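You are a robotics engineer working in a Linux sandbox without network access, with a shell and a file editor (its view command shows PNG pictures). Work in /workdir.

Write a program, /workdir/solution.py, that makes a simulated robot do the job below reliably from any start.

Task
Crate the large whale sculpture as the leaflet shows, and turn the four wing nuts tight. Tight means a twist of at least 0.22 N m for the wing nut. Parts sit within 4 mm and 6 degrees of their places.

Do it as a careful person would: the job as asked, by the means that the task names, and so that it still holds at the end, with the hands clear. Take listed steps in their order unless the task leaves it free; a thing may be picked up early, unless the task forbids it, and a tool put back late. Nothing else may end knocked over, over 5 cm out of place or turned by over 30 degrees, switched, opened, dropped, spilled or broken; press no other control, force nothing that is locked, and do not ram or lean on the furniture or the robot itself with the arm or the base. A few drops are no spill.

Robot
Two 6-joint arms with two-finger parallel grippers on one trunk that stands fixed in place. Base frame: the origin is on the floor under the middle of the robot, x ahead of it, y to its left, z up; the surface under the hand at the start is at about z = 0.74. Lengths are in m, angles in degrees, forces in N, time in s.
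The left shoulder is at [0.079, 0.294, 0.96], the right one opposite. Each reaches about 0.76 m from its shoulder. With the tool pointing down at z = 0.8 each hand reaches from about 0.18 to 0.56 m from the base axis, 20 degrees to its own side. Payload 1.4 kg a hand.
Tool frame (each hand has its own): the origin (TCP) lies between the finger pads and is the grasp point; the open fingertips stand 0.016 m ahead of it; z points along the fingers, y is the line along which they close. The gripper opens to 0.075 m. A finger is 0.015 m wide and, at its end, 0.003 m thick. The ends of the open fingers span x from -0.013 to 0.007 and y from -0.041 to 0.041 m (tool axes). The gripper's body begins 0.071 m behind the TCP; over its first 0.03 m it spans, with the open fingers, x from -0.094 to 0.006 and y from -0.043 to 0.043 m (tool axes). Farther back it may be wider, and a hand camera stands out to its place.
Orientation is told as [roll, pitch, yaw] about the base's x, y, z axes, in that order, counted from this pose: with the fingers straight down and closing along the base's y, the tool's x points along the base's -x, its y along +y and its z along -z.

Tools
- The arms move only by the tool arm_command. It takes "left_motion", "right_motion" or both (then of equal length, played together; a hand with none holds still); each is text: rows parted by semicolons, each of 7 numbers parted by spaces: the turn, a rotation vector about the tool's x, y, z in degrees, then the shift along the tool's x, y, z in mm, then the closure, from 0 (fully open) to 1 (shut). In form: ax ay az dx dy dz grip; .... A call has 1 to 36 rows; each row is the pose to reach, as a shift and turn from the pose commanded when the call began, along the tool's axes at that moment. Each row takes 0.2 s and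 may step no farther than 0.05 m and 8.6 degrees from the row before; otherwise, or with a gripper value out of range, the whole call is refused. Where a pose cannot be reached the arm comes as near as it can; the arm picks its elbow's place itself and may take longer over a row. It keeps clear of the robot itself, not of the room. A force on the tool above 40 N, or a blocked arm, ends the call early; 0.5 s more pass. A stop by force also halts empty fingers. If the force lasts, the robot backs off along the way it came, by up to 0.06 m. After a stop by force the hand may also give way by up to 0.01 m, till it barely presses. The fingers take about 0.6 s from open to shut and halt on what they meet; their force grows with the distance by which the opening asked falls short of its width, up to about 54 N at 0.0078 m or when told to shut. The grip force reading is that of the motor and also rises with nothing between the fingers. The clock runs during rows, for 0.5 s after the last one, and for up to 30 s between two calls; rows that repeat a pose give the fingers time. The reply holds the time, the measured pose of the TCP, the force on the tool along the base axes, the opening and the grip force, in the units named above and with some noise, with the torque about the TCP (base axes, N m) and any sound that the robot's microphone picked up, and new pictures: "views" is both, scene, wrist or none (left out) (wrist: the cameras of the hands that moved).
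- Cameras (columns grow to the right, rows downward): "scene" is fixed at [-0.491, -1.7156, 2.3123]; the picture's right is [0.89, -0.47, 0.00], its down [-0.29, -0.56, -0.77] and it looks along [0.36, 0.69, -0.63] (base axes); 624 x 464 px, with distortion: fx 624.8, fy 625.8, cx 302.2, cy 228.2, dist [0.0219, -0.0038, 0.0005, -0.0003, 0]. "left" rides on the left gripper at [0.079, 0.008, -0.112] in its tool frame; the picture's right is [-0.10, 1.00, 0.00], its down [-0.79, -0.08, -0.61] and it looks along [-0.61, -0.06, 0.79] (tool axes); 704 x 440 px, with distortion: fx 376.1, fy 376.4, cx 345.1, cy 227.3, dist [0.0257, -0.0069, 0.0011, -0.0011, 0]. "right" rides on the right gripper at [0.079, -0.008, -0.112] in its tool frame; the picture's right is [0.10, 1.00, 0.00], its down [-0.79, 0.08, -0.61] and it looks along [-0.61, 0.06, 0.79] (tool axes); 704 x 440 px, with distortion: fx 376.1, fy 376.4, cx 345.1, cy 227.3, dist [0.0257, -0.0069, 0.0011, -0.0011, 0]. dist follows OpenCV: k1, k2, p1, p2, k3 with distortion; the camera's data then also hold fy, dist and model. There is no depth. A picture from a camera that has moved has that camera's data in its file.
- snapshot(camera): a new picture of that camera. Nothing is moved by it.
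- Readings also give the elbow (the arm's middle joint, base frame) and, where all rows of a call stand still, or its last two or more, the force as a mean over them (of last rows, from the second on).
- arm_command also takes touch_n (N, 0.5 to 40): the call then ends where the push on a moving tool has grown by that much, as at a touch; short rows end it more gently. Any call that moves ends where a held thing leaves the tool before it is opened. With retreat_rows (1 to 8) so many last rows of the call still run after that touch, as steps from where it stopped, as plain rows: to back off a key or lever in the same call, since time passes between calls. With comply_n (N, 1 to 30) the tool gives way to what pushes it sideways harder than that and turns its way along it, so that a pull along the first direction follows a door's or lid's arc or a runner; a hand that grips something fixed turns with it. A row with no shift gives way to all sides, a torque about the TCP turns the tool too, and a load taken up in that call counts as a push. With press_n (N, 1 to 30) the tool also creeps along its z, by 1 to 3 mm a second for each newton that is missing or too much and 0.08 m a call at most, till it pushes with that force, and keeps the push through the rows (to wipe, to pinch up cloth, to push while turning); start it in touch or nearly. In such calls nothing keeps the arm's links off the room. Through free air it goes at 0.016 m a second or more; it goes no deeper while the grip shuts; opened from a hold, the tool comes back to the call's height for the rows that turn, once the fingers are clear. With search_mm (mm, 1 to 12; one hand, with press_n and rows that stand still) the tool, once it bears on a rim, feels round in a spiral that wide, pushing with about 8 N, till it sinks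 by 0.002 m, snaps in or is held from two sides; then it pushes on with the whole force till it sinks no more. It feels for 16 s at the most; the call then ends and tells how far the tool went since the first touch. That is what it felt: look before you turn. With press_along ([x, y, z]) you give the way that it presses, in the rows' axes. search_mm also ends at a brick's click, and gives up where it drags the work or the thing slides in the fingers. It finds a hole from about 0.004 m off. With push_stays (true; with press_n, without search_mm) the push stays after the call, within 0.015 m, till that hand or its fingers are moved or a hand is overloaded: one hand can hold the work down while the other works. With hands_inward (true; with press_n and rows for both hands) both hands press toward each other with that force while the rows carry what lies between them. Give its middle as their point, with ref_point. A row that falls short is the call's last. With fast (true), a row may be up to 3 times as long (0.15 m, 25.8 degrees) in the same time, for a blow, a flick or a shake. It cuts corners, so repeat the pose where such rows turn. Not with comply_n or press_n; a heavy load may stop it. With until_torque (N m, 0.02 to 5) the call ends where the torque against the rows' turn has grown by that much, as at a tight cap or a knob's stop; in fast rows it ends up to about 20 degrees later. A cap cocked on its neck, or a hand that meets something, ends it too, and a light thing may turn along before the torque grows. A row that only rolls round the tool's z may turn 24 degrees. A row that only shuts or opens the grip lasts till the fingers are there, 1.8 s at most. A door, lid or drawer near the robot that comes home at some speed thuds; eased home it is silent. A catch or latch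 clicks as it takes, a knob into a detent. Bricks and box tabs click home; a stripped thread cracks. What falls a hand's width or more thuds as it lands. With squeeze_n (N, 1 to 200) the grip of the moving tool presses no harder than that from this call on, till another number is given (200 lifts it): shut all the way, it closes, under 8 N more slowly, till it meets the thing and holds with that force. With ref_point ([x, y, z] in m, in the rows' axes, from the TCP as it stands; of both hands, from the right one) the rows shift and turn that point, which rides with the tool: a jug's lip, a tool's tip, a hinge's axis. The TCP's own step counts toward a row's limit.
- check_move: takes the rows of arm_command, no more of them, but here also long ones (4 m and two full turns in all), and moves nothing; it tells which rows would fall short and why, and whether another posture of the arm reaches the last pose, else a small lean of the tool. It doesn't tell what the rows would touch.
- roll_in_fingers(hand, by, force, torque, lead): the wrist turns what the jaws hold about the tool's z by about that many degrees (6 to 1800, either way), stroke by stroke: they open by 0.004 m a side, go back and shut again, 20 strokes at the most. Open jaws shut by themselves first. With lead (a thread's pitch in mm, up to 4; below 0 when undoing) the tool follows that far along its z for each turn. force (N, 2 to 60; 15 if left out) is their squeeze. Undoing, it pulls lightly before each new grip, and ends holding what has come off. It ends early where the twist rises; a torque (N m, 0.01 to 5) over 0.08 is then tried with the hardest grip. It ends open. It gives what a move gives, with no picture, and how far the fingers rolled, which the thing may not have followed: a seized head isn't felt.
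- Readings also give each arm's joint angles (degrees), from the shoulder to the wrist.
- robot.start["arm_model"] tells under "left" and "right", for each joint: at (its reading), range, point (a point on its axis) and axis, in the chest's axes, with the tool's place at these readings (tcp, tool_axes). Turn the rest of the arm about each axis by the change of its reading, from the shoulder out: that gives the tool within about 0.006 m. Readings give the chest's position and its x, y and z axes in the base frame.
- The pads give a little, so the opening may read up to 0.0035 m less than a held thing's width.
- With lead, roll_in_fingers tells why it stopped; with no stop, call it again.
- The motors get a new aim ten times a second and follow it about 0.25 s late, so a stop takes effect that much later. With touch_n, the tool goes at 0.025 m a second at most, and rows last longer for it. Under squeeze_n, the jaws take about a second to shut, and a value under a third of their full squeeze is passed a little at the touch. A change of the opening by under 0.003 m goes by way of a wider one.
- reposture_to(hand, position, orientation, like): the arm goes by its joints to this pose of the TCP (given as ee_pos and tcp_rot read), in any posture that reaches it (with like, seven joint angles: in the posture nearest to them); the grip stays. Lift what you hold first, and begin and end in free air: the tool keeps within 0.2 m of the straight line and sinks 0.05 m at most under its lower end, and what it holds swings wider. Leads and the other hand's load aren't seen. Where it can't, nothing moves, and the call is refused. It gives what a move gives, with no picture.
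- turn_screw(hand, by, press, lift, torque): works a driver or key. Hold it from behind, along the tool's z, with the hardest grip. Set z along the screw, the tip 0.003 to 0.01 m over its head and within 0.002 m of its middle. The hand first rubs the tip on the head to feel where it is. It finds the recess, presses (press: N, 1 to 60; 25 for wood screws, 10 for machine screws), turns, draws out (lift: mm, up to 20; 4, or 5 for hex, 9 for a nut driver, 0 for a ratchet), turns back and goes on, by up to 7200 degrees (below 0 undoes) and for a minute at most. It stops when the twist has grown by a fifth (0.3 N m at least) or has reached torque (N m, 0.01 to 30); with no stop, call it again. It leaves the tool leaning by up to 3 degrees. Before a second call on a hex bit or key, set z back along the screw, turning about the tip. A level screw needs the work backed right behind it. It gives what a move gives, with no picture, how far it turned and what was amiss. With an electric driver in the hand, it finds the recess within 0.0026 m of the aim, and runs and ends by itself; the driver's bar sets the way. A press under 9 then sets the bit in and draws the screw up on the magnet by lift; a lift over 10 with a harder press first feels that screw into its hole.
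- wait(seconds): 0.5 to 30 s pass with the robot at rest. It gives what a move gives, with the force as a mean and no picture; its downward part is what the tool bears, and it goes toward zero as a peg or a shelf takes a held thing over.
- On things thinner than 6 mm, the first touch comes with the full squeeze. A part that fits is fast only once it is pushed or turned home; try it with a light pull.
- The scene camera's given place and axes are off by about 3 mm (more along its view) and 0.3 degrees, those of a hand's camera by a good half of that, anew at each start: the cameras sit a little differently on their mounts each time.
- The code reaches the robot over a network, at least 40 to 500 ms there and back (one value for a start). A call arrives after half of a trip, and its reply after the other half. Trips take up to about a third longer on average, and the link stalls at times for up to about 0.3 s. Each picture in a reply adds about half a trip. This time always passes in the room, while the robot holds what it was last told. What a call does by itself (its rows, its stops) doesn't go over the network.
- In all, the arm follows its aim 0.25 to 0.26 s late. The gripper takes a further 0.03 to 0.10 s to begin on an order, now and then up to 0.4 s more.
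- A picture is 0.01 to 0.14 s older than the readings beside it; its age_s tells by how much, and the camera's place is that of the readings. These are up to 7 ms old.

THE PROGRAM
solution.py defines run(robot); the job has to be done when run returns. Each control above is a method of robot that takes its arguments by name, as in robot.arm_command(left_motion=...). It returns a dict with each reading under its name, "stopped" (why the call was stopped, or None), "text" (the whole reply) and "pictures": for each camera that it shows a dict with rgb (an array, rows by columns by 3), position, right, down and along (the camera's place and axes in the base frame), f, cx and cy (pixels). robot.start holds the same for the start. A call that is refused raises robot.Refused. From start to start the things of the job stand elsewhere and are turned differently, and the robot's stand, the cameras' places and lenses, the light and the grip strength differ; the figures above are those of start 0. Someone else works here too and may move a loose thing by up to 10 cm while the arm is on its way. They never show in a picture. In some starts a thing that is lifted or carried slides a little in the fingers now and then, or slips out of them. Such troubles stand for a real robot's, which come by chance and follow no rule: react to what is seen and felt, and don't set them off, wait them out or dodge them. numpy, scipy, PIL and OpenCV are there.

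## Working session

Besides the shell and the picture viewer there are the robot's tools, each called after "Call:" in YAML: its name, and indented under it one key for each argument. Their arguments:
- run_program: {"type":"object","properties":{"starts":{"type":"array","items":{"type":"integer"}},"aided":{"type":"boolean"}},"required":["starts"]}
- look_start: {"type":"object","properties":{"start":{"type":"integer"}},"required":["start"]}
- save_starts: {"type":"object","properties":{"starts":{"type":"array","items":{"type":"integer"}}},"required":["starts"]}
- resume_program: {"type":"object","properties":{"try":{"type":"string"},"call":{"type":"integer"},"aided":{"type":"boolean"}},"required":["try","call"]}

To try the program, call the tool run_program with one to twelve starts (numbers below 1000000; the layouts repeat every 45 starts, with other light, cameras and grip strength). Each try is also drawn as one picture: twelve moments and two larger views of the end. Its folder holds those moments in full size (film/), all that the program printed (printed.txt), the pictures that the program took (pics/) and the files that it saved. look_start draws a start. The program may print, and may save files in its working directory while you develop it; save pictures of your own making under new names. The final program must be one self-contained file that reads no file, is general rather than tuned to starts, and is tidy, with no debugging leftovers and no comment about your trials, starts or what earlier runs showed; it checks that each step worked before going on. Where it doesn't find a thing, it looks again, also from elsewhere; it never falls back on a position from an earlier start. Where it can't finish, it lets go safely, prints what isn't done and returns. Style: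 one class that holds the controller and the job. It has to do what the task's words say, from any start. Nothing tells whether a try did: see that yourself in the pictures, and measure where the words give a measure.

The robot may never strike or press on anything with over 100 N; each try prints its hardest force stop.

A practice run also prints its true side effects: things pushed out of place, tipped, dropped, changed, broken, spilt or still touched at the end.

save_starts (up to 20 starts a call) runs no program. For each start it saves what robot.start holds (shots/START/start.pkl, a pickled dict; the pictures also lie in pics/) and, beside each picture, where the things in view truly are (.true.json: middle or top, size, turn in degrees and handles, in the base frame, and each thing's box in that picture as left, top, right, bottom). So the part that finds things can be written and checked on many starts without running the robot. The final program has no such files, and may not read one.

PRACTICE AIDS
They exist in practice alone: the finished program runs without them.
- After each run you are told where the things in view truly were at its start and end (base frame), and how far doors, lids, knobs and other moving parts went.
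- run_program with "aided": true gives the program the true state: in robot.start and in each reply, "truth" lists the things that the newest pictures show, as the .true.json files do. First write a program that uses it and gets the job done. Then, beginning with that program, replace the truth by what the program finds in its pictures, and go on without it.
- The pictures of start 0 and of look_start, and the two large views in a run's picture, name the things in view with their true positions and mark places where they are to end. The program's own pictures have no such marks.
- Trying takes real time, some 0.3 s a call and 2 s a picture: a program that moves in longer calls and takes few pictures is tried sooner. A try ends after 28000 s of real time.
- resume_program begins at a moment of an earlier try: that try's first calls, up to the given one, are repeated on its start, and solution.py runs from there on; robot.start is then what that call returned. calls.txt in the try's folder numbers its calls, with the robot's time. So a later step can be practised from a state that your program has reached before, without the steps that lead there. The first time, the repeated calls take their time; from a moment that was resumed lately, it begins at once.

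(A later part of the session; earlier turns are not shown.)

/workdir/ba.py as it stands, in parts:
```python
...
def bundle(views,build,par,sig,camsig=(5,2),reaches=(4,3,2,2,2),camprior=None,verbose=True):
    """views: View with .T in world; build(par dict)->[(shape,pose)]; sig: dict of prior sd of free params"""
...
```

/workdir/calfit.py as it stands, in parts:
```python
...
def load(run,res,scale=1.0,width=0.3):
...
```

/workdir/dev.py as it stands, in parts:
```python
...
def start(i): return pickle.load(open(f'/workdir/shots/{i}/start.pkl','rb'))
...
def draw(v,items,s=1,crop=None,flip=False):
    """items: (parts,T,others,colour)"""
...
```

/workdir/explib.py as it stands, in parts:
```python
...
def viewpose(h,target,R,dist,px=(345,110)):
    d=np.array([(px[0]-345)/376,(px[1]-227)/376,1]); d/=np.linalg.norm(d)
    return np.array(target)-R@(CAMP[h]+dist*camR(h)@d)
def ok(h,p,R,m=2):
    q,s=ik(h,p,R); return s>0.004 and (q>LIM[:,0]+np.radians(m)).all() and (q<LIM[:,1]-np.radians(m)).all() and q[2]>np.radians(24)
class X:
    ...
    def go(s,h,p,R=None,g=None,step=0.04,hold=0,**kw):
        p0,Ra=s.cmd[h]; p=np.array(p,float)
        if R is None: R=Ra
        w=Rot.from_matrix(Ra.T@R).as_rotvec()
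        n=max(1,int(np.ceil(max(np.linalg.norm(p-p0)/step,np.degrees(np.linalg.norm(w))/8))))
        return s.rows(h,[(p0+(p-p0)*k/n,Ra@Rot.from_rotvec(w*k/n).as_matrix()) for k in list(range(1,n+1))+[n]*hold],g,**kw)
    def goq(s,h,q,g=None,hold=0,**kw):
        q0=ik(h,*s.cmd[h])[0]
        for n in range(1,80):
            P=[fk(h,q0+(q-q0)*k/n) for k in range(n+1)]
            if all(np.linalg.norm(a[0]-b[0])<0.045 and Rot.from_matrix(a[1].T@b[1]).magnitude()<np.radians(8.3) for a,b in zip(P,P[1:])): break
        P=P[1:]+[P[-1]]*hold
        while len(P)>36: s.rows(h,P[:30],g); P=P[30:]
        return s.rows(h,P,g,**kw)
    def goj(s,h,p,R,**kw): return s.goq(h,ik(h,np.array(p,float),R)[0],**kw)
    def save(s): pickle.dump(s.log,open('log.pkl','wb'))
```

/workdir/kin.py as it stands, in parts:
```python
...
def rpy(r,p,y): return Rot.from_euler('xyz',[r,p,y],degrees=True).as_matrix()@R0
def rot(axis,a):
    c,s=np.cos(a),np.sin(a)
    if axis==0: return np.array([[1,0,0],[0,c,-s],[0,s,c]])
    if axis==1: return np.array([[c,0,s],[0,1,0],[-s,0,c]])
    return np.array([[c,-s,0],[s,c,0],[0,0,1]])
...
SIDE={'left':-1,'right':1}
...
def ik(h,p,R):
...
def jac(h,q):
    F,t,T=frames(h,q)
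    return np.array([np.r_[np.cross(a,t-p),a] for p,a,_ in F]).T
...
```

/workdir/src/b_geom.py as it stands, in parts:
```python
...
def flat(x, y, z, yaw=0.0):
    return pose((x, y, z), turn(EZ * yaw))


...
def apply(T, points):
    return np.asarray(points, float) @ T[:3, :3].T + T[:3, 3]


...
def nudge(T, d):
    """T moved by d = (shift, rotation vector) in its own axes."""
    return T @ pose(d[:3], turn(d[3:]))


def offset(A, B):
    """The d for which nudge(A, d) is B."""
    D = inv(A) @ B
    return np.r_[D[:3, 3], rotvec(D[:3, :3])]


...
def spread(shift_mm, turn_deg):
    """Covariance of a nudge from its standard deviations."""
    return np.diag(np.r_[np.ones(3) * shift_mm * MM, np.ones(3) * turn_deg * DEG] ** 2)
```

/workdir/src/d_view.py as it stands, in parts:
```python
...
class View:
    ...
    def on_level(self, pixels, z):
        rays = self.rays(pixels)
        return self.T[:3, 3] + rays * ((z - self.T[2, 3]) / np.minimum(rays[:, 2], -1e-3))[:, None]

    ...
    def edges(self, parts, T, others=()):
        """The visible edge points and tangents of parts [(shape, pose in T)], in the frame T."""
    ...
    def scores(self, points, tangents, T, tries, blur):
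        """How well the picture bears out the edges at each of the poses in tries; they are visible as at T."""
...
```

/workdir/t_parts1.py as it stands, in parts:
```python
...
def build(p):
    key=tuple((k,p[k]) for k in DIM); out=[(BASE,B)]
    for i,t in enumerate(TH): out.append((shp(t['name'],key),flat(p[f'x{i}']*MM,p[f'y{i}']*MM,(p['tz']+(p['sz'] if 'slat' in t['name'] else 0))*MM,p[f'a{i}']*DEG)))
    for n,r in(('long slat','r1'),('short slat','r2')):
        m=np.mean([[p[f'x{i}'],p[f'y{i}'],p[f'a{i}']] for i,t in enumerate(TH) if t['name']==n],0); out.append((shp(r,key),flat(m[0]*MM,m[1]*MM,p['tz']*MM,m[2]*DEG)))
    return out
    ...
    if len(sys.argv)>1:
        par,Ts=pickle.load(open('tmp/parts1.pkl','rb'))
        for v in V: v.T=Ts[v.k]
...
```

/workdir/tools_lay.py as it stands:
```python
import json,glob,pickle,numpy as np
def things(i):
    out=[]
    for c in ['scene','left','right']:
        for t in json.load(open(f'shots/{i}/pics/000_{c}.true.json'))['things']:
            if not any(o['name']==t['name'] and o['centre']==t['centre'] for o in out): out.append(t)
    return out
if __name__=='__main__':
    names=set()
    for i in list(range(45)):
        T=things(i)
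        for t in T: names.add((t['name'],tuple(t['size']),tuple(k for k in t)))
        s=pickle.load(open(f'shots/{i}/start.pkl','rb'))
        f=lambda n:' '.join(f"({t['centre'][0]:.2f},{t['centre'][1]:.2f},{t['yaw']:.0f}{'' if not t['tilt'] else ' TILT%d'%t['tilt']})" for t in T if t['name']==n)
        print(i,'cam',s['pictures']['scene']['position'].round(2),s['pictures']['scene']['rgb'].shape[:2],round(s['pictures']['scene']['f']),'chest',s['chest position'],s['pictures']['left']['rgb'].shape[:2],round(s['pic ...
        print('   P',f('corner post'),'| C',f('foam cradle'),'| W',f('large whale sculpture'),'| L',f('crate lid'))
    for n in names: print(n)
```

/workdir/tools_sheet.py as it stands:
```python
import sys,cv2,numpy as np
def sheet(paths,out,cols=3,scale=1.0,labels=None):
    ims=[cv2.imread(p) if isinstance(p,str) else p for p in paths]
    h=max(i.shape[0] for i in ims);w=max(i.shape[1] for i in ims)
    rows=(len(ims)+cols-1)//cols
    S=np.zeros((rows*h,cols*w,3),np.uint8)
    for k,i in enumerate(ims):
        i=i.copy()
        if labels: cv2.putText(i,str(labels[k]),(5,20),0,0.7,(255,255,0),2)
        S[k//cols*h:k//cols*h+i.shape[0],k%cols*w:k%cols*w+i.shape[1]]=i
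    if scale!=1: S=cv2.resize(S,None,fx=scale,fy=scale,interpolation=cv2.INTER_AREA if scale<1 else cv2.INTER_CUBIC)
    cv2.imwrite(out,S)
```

View /workdir/tmp/a.png

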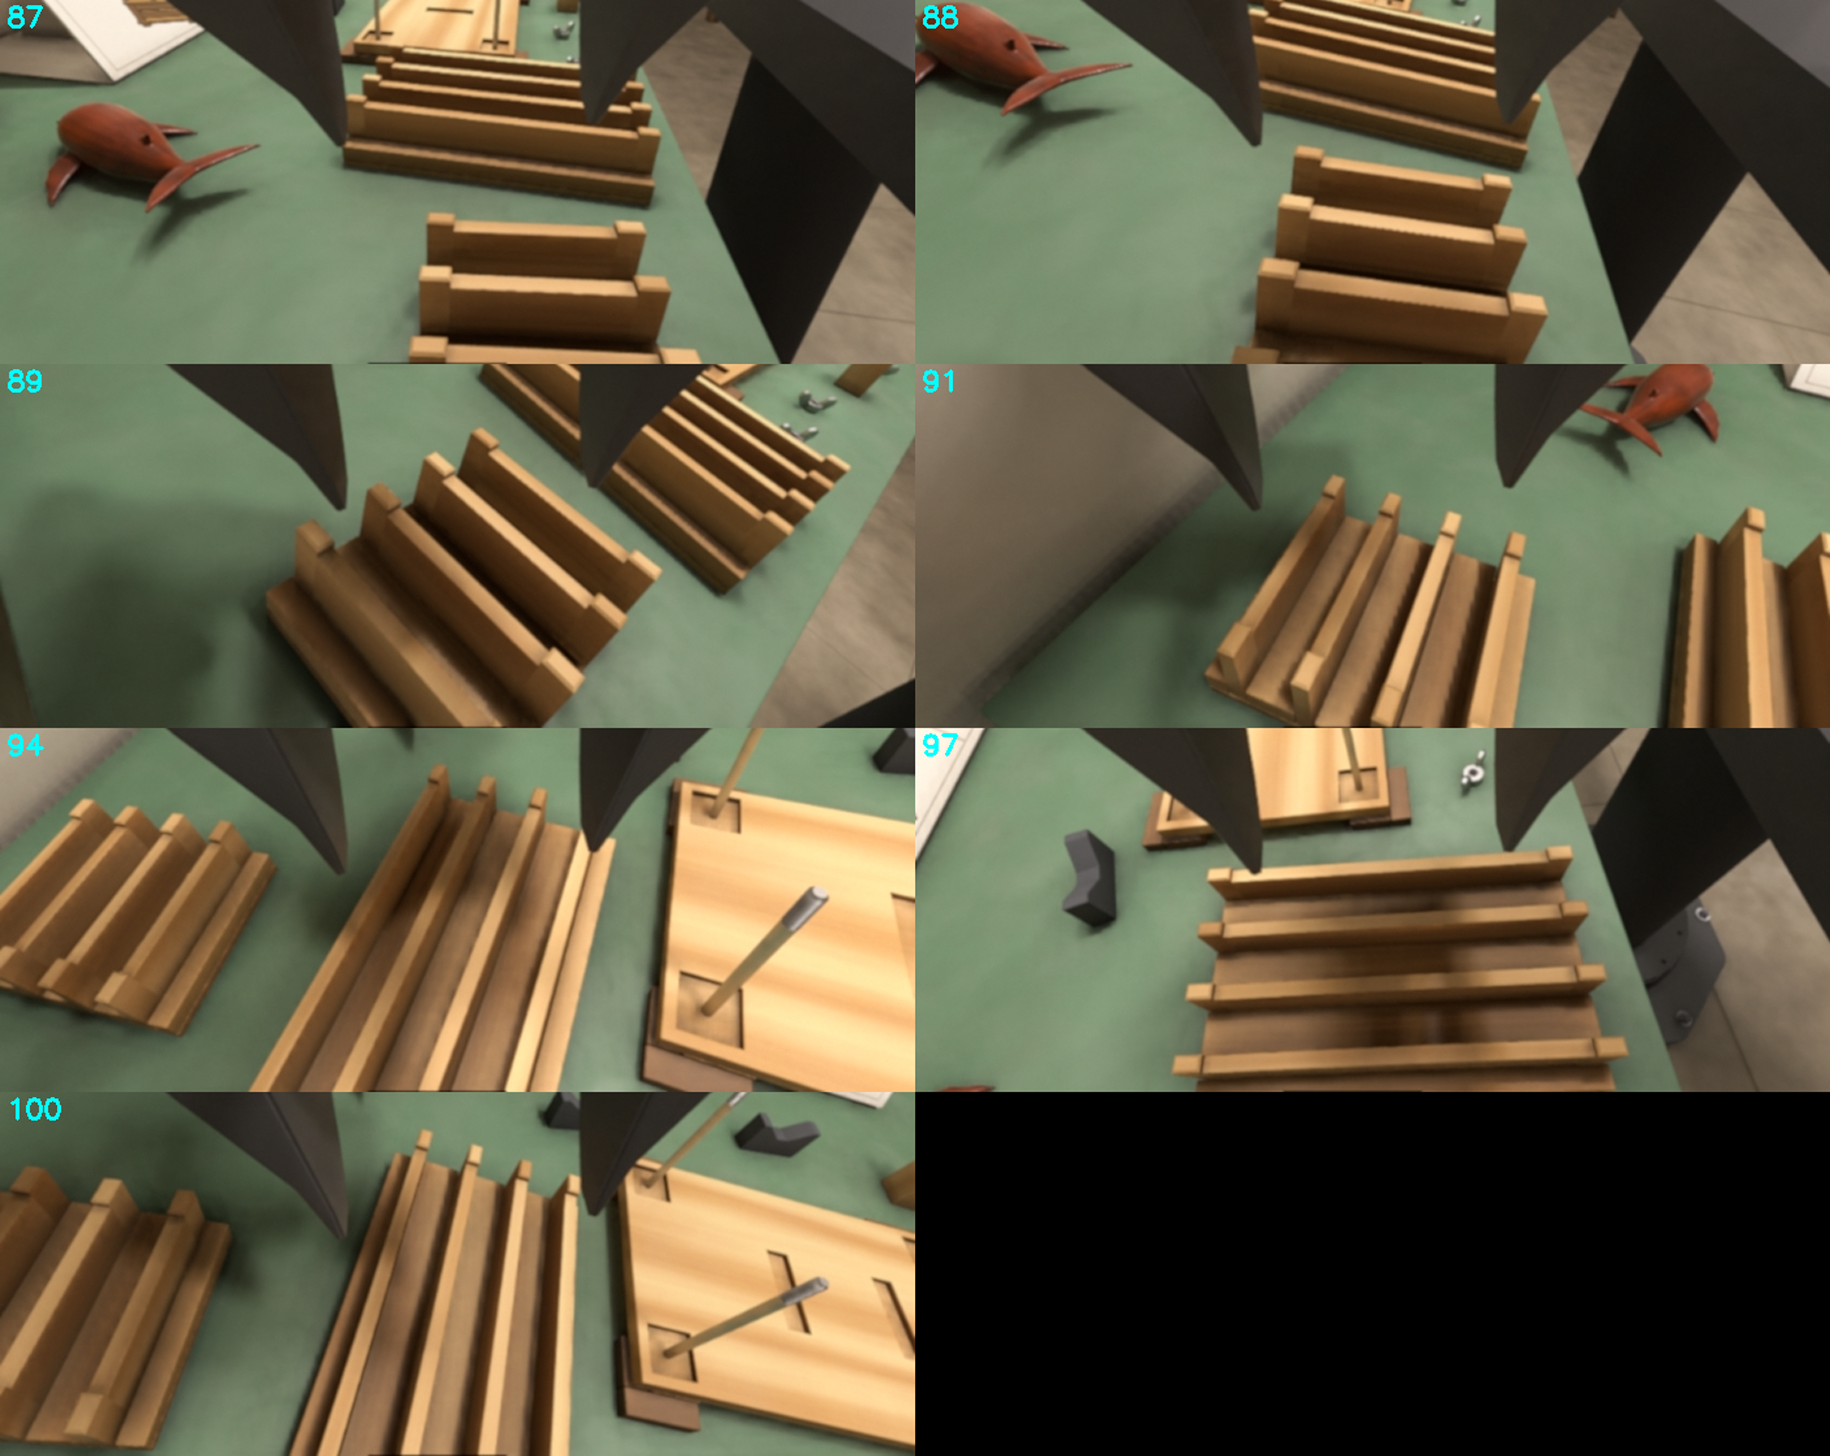

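```bash
cd /workdir && cat > t_parts2.py <<'E'
from t_parts1 import *
rng=np.random.default_rng(0)
par,Ts=pickle.load(open('tmp/parts1.pkl','rb'))
parts=build(par)
for v in V:
    v.T=Ts[v.k]
    # anchor: point on the table that the camera looks at
    c=v.on_level([(345,100)],0.76)[0]; A=flat(*c); loc=[(s,inv(A)@P) for s,P in parts]
    pts,tan=v.edges(loc,A); d=np.linalg.norm(apply(A,pts)-v.T[:3,3],axis=1); sel=np.argsort(d+rng.uniform(0,0.25,len(d)))[:400]; pts,tan=pts[sel],tan[sel]
    best=A
    for blur,s in((4,5),(2,2.5),(1,1)):
        tries=np.array([best]+[nudge(best,rng.normal(0,1,6)*np.r_[[s*MM]*3,[s*0.15*DEG]*3]) for _ in range(1500)])
        sc=v.scores(pts,tan,A,tries,blur); best=tries[sc.argmax()]
    f=v.fit(loc,A,spread(6,1),start=best,reaches=(4,3,2))
    print(v.k,round(f.share,2),round(f.count),(offset(A,f.T)/np.repeat([MM,DEG],3)).round(1))
    v.T=A@inv(f.T)@v.T
par=bundle(V,build,par,{k:1 for k in par},camsig=(2,0.4),reaches=(4,3,3,2,2,2))
pickle.dump((par,{v.k:v.T for v in V}),open('tmp/parts2.pkl','wb'))
sheet([draw(v,[(build(par),np.eye(4),(),(255,0,255))],1.3,(60,0,640,260),flip=True) for v in V if v.k in(24,47,66,88,97,89)],'tmp/a.png',2)
E
time python3 t_parts2.py
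```

```text
2 0.78 532 [-0.2 -0.1  0.3 -0.   0.1  0. ]
3 0.68 613 [-0.3 -0.5 -0.2  0.7  0.3  0.5]
4 0.67 1072 [ 1.2 -4.4  2.8 -0.2  0.  -0. ]
5 0.7 850 [-0.6 -0.3  1.4 -0.3  0.6  0.3]
6 0.72 1030 [ 1.  -3.8  4.  -0.2 -0.1 -0. ]
7 0.68 850 [-1.  -1.9  5.  -0.8  0.1 -0.1]
8 0.89 953 [-0.  -0.  -0.3  0.1  0.   0.1]
9 0.61 643 [ 1.  -3.8  4.  -0.4 -0.2 -0.4]
10 0.74 687 [-0.1 -0.   0.1 -0.   0.   0. ]
11 0.73 743 [ 0.2  0.1 -0.6  0.1 -0.2  0. ]
12 0.75 726 [ 0.2 -0.  -0.6  0.2 -0.1  0.2]
13 0.71 1139 [-1.2 -0.8  3.  -0.6 -0.2 -0.3]
14 0.7 925 [-1.3 -3.   5.2 -0.6 -0.3 -0.3]
15 0.7 596 [-0.2  0.   0.3 -0.1 -0.  -0. ]
16 0.68 677 [ 1.9 -2.4  2.4 -0.2 -0.4 -0. ]
17 0.7 836 [ 0.5 -0.8 -0.1  0.3  0.4  0.4]
18 0.87 786 [ 0.   0.3 -0.7  0.2 -0.1  0. ]
19 0.53 547 [ 3.2  0.1 -4.5 -0.4 -0.6  0.1]
21 0.54 597 [-3.9 -4.3  3.2 -0.5  0.7  1.3]
24 0.78 1253 [ 2.9 -2.9  2.3 -0.   0.4  0.2]
26 0.54 554 [ 1.7 -3.5  4.9 -0.2  0.1  0. ]
27 0.61 1011 [ 3.6 -5.3  3.6  0.1 -0.1  0.4]
29 0.66 617 [ 0.7  0.8  0.8 -0.9 -0.   0.1]
32 0.68 373 [-1.6 -2.2  3.6 -0.4 -0.8 -1.1]
35 0.69 333 [-1.4 -0.9  3.6 -0.7 -0.5 -0.3]
38 0.73 466 [-1.4 -6.9  5.2  0.5 -0.   0.1]
41 0.88 759 [ 2.6 -5.   4.8 -0.2  0.   0.2]
44 0.74 770 [ 4.2 -3.7  4.9 -0.6 -0.2  0.1]
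47 0.75 518 [ 5.2 -2.5  5.1 -0.6 -0.1  0.3]
49 0.88 733 [ 3.5 -4.4  3.8 -0.5 -0.5  0. ]
51 0.69 922 [-0.4  0.1  1.   0.1  0.7  0.2]
52 0.7 623 [ 0.4 -0.4 -0.9 -0.3 -0.2 -0. ]
53 0.73 1068 [-0.3 -1.3  3.1 -0.3  0.3  0.2]
54 0.73 614 [ 0.1 -0.9 -1.2 -0.3 -0.5  0.2]
55 0.81 664 [-0.  -0.6 -0.5 -0.4  0.2  0.1]
56 0.71 803 [-0.5 -0.6  1.4 -0.5  0.6  0.1]
57 0.64 830 [ 1.9 -1.9 -3.1 -0.7 -0.3 -0.2]
58 0.52 630 [ 0.2 -2.1 -0.6 -0.6  0.6  0.1]
59 0.7 729 [-0.1  0.1  0.1  0.  -0.   0. ]
60 0.73 892 [ 1.  -0.7 -0.9 -0.3 -0.2 -0.1]
61 0.74 725 [ 0.8 -1.1 -1.5 -0.3 -0.2 -0. ]
62 0.71 633 [ 0.1 -0.4 -0.7 -0.2 -0.1  0. ]
63 0.64 834 [-0.7 -0.6  1.  -0.6  0.9  0. ]
64 0.77 1079 [-1.4 -0.2  2.5 -0.7 -0.2 -0.5]
66 0.64 541 [ 2.7 -1.8 -1.2  0.2  0.2 -0.1]
68 0.58 271 [ 2.2 -2.7 -2.3 -0.2 -0.5 -0.4]
70 0.65 309 [-0.3  1.   1.   0.2  0.1 -0.1]
73 0.49 363 [ 2.3 -5.3 -2.1 -0.4  0.  -1.1]
76 0.73 278 [-3.5  9.1  1.8 -0.1 -0.2  0.3]
79 0.61 80 [ 6.3 -5.9 -1.6  0.1 -0.3 -0. ]
82 0.0 0 [0. 0. 0. 0. 0. 0.]
85 0.75 237 [ 3.1 -1.6  6.3  1.1  0.3 -0. ]
87 0.7 866 [-0.   1.6  1.2  0.4  0.1  0.4]
88 0.76 754 [0.4 1.1 1.  0.2 0.2 0. ]
89 0.76 692 [ 1.9 -1.8  5.1  0.5  0.2 -0.2]
91 0.76 432 [ 4.2  0.3  0.9  0.2 -0.6 -0.3]
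94 0.77 1010 [ 3.6 -0.4 -0.2  0.2  0.6 -0.2]
97 0.75 675 [ 0.5 -4.5  2.3  1.6  0.2  0.1]
100 0.62 828 [ 2.4 -2.1  2.9  0.8  0.1 -0.3]
rms 0.6085532953270555 31824.704575471176
rms 0.46587122284003313 31004.854858890736
rms 0.4331193708001446 33645.69369508577
rms 0.3073370271718416 31474.399364271147
rms 0.2826471957293707 34055.2475308155
rms 0.26533710846820086 35939.88859820297
{'pw': (27.89, 0.02), 'gw': (9.0, 1.0), 'gd': (6.52, 0.06), 'ph': (95.0, 1.0), 'pb': (1.1, 0.03), 'hr': (3.48, 0.03), 'cl': (57.23, 0.09), 'ch': (35.13, 0.07), 'cv': (22.61, 0.12), 'cz': (17.63, 0.14), 'ct': (15.55, 0.06), 'sh': (43.06, 0.53), 'se': (13.72, 0.07), 'slo': (6.0, 1.0), 'shi': (38.83, 0.53), 'st': (8.09, 0.03), 'L1': (220.49, 0.11), 'L2': (110.17, 0.11), 'rl': (0.55, 0.12), 'rw': (136.23, 0.11), 'rh': (16.54, 0.08), 'lt': (9.28, 0.07), 'll': (271.51, 0.19), 'lw': (162.0, 1.0), 'wl': (192.04, 0.59), 'ww': (21.06, 0.1), 'wy': (30.49, 0.05), 'lh': (3.85, 0.13), 'hx': (117.97, 0.19), 'hy': (63.13, 0.19), 'bw': (21.25, 0.15), 'bl': (130.0, 1.0), 'bh': (30.12, 0.15), 'tz': (742.3, 0.04), 'sz': (5.57, 0.53), 'x0': (589.16, 0.07), 'y0': (147.82, 0.07), 'a0': (104.93, 0.1), 'x1': (626.51, 0.06), 'y1': (-41.83, 0.05), 'a1': (-81.6, 0.11), 'x2': (505.35, 0.04), 'y2': (-217.53, 0.04), 'a2': (-33.36, 0.11), 'x3': (309.03, 0.03), 'y3': (-110.28, 0.05), 'a3': (-179.42, 0.09), 'x4': (611.52, 0.05), 'y4': (-181.33, 0.04), 'a4': (-90.58, 0.11), 'x5': (586.53, 0.05), 'y5': (-244.2, 0.04), 'a5': (-9.15, 0.1), 'x6': (385.47, 0.11), 'y6': (276.88, 0.09), 'a6': (-2.15, 0.04), 'x7': (384.11, 0.1), 'y7': (242.67, 0.08), 'a7': (-2.14, 0.03), 'x8': (382.83, 0.09), 'y8': (208.41, 0.07), 'a8': (-2.16, 0.03), 'x9': (381.53, 0.08), 'y9': (174.27, 0.06), 'a9': (-2.18, 0.04), 'x10': (347.93, 0.17), 'y10': (482.02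, 0.19), 'a10': (5.92, 0.11), 'x11': (351.58, 0.13), 'y11': (447.86, 0.16), 'a11': (5.88, 0.07), 'x12': (355.11, 0.12), 'y12': (413.89, 0.15), 'a12': (5.85, 0.07), 'x13': (358.57, 0.11), 'y13': (379.92, 0.14), 'a13': (5.9, 0.08), 'x14': (529.97, 0.09), 'y14': (-437.67, 0.11), 'a14': (103.63, 0.03)}/workdir/src/d_view.py:100: RuntimeWarning: Mean of empty slice.
  return self.slope_map(blur)[direction, np.clip(uv[..., 1], 0, h - 1), np.clip(uv[..., 0], 0, w - 1)].mean(1)
numpy/_core/_methods.py:136: RuntimeWarning: invalid value encountered in divide
  ret = um.true_divide(

real	1m22.060s
user	1m55.104s
sys	0m2.244s
```

View /workdir/tmp/a.png

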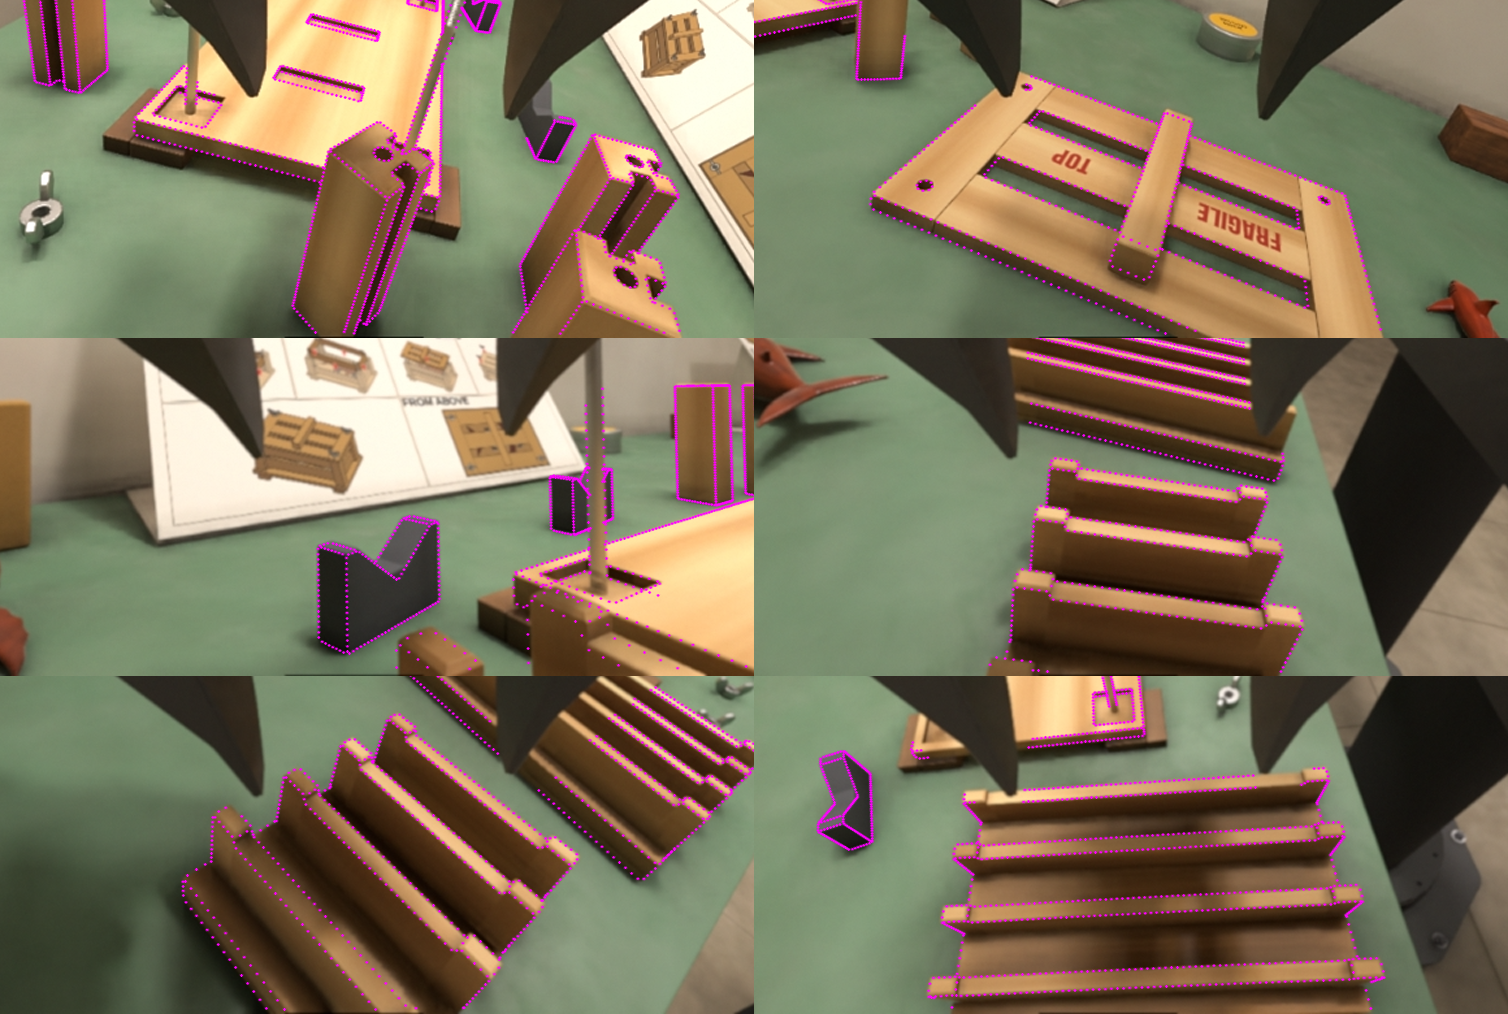

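```bash
cd /workdir && cat > t_x.py <<'E'
from dev import *
import kin
print(pickle.load(open('tmp/cams7.pkl','rb'))[1])
L=pickle.load(open('runs/007_start7/log.pkl','rb'))
E=[];Tq=[]
for tag,o,cmd in L[1:]:
    for h in o['pictures']:
        q=kin.ik(h,np.array(o[h+'_ee_pos']),kin.rpy(*o[h+'_tcp_rot']))[0]; qc=kin.ik(h,*cmd[h])[0]
        if np.abs(qc-q).max()<2*DEG: E.append(qc-q); Tq.append(kin.jac(h,q).T@np.r_[o[h+'_wrist_force'],o[h+'_torque']])
E=np.array(E);Tq=np.array(Tq)
for j in range(6):
    k=np.polyfit(E[:,j],Tq[:,j],1); print(j+1,k,np.corrcoef(E[:,j],Tq[:,j])[0,1],np.std(Tq[:,j]-np.polyval(k,E[:,j])),np.percentile(np.abs(E[:,j])/DEG,[10,50,90]))
print(L[5][1]['text'])
E
python3 t_x.py; head -5 runs/007_start7/calls.txt | cut -c1-300
```

```text
[[ 1.      0.      0.      0.4619]
 [ 0.      1.      0.     -0.0207]
 [ 0.      0.      1.      0.768 ]
 [ 0.      0.      0.      1.    ]]
1 [-18.5859  -0.0148] -0.29797189017084136 0.22645798872342027 [0.0145 0.1545 0.3296]
2 [ 4.3979 -0.1338] 0.1283236324698591 0.3524599728957013 [0.1726 0.5244 0.9679]
3 [-35.2655  -0.1046] -0.5912566693092443 0.46099950625786656 [0.0931 0.4195 0.9116]
4 [30.1516  0.0059] 0.46483534839382395 0.37871995852121304 [0.0579 0.2629 0.5446]
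5 [3.8177 0.001 ] 0.29149602603867525 0.08365723107124273 [0.1799 0.3481 0.5264]
6 [-0.7504  0.0012] -0.060444412904602875 0.05409768693309856 [0.0461 0.2216 0.3697]
clock: 17.5
left_ee_pos: [0.2995, 0.5016, 1.0207]
left_tcp_rot: [0.8, 0.2, 0.3]
left_wrist_force: [-1.0, -1.3, -0.9]
left_mean force: [-1.33, -0.72, -1.09]
left_torque: [0.01, 0.02, 0.04]
left_gripper_width: 0.0751
left_grip_force: 0.1
left_joint angles: [-35.1, 17.5, 0.0, 75.2, 87.1, 90.7, -34.8]
left_elbow: [0.1419, 0.356, 1.2123]
right_ee_pos: [0.3072, 0.0113, 1.0045]
right_tcp_rot: [16.1, -16.8, -39.4]
right_wrist_force: [-0.7, -2.2, -2.5]
right_mean force: [-1.09, -2.4, -1.71]
right_torque: [0.03, 0.02, 0.03]
right_gripper_width: 0.075
right_grip_force: 0.0
right_joint angles: [52.3, 13.0, 0.0, 85.3, 65.4, 106.6, 87.0]
right_elbow: [0.1093, -0.2371, 1.2154]
right joints allow a turn about the tool's z of: [30.0, -210.0]
chest position: [0.0, 0.0, 0.9601]
chest axes: [[1.0, 0.0, 0.0], [0.0, 1.0, 0.0], [0.0, 0.0, 1.0]]
1 2.0 s arm_command
2 5.8 s arm_command
3 9.8 s arm_command
4 13.6 s arm_command
5 17.5 s arm_command
```

View /workdir/start0/pics/000_left.png

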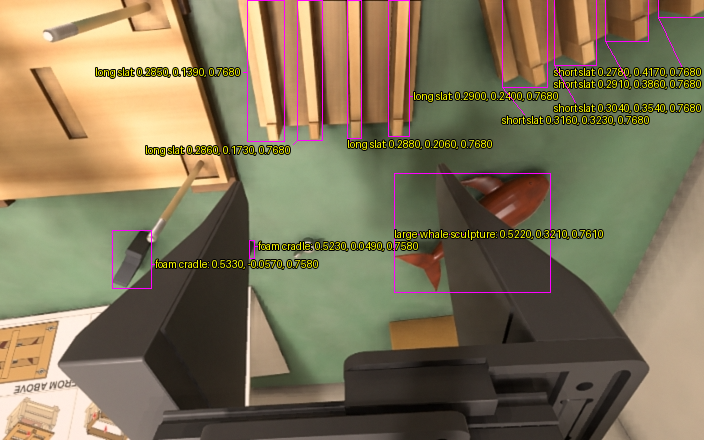

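```bash
cd /workdir && cat > solution.py <<'E'
import os,sys,time
sys.path.insert(0,'/workdir')
from explib import *
def run(robot):
    print('wall',time.time(),os.getpid())
    x=X(robot); rng=np.random.default_rng(0)
    seven=abs(robot.start['pictures']['scene']['position'][2]-2.3)<0.05 and abs(robot.start['pictures']['scene']['position'][1])<0.1
    x.goj('left',[0.3,0.4,1.02],rpy(0,0,0))
    h='right'
    x.goj(h,[0.40,-0.25,0.95],rpy(0,-15,20),hold=2,tag='home')
    q0=ik(h,*x.cmd[h])[0]
    t=time.time()
    for d in [0.2]*8+[-0.2]*14+[0.1]*16+[1,0,0,-1,0,0.5,-0.5,2,-2]:
        q0=q0+np.radians(d); x.goq(h,q0,tag='fine')
    print('wall fine',time.time()-t)
    if seven:
        for h in ('right','left'):
            x.goj(h,[0.36,-0.3*SIDE[h],0.97],rpy(0,-5,0))
            for g in (0,0.2,0.4,0.6,0.8,0.9,1.0): x.go(h,x.cmd[h][0],g=g,hold=2,views='wrist',tag='fingers')
            x.go(h,x.cmd[h][0],g=0)
        # the left gripper seen by the right camera
        for Rl,pl,g in ((rpy(0,0,0),[0.36,0.1,1.0],0),(rpy(0,0,-80),[0.40,0.1,1.0],0),(rpy(0,0,-80),[0.40,0.1,1.0],1),(rpy(0,0,70),[0.38,0.1,1.0],0.9)):
            x.goj('left',pl,Rl,g=g,hold=2)
            for tgt,dist,R in ((np.add(pl,[0,0,0.03]),0.27,rot(2,np.radians(75))@rpy(0,-60,0)),(np.add(pl,[0,0,0.13]),0.42,rot(2,np.radians(70))@rpy(0,-75,0))):
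                p=viewpose('right',tgt,R,dist)
                if ok('right',p,R): x.goj('right',p,R,hold=2,views='wrist',tag='grip')
                else: print('no',p,np.degrees(ik('right',p,R)[0]))
        x.goj('left',[0.3,0.4,1.02],rpy(0,0,0),g=0)
        h='right'
        x.goj(h,[0.33,-0.3,0.95],rpy(0,0,0))
        for yaw,pitch,dist in ((0,0,0.17),(45,-20,0.17),(90,-30,0.19),(-30,-10,0.17)):
            R=rot(2,np.radians(yaw))@rpy(0,pitch,0); p=viewpose(h,[0.365,-0.21,0.745],R,dist,(345,120))
            if ok(h,p,R) and p[2]>0.775: 
                x.goj(h,p+[0,0,0.1],R); x.go(h,p,R,hold=2,views='wrist',tag='nut'); x.go(h,p+[0,0,0.1],R)
        x.goj(h,[0.36,-0.3,0.82],rpy(0,0,0),g=1,hold=2)
        for z in (0.79,0.775,0.77,0.765,0.76,0.755,0.75,0.745,0.74,0.735,0.73,0.725,0.72):
            o=x.go(h,[0.36,-0.3,z],hold=2,tag='press')
            if o['stopped'] or abs(o['right_wrist_force'][2])>22: break
        print(o['text'])
        x.go(h,[0.36,-0.3,0.80],hold=1,tag='up')
        o=x.go(h,[0.36,-0.3,0.735],step=0.005,touch_n=3,tag='touch'); print(o['text'])
        o=robot.arm_command(right_motion='0 0 0 0 0 0 1;0 0 0 0 0 0 1'); print(o['text'])
        o=robot.arm_command(right_motion='0 0 0 0 0 -20 1;0 0 0 0 0 -20 1'); print(o['text'])
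    x.save(); print('wall',time.time())
E
```

```text
(no output)
```

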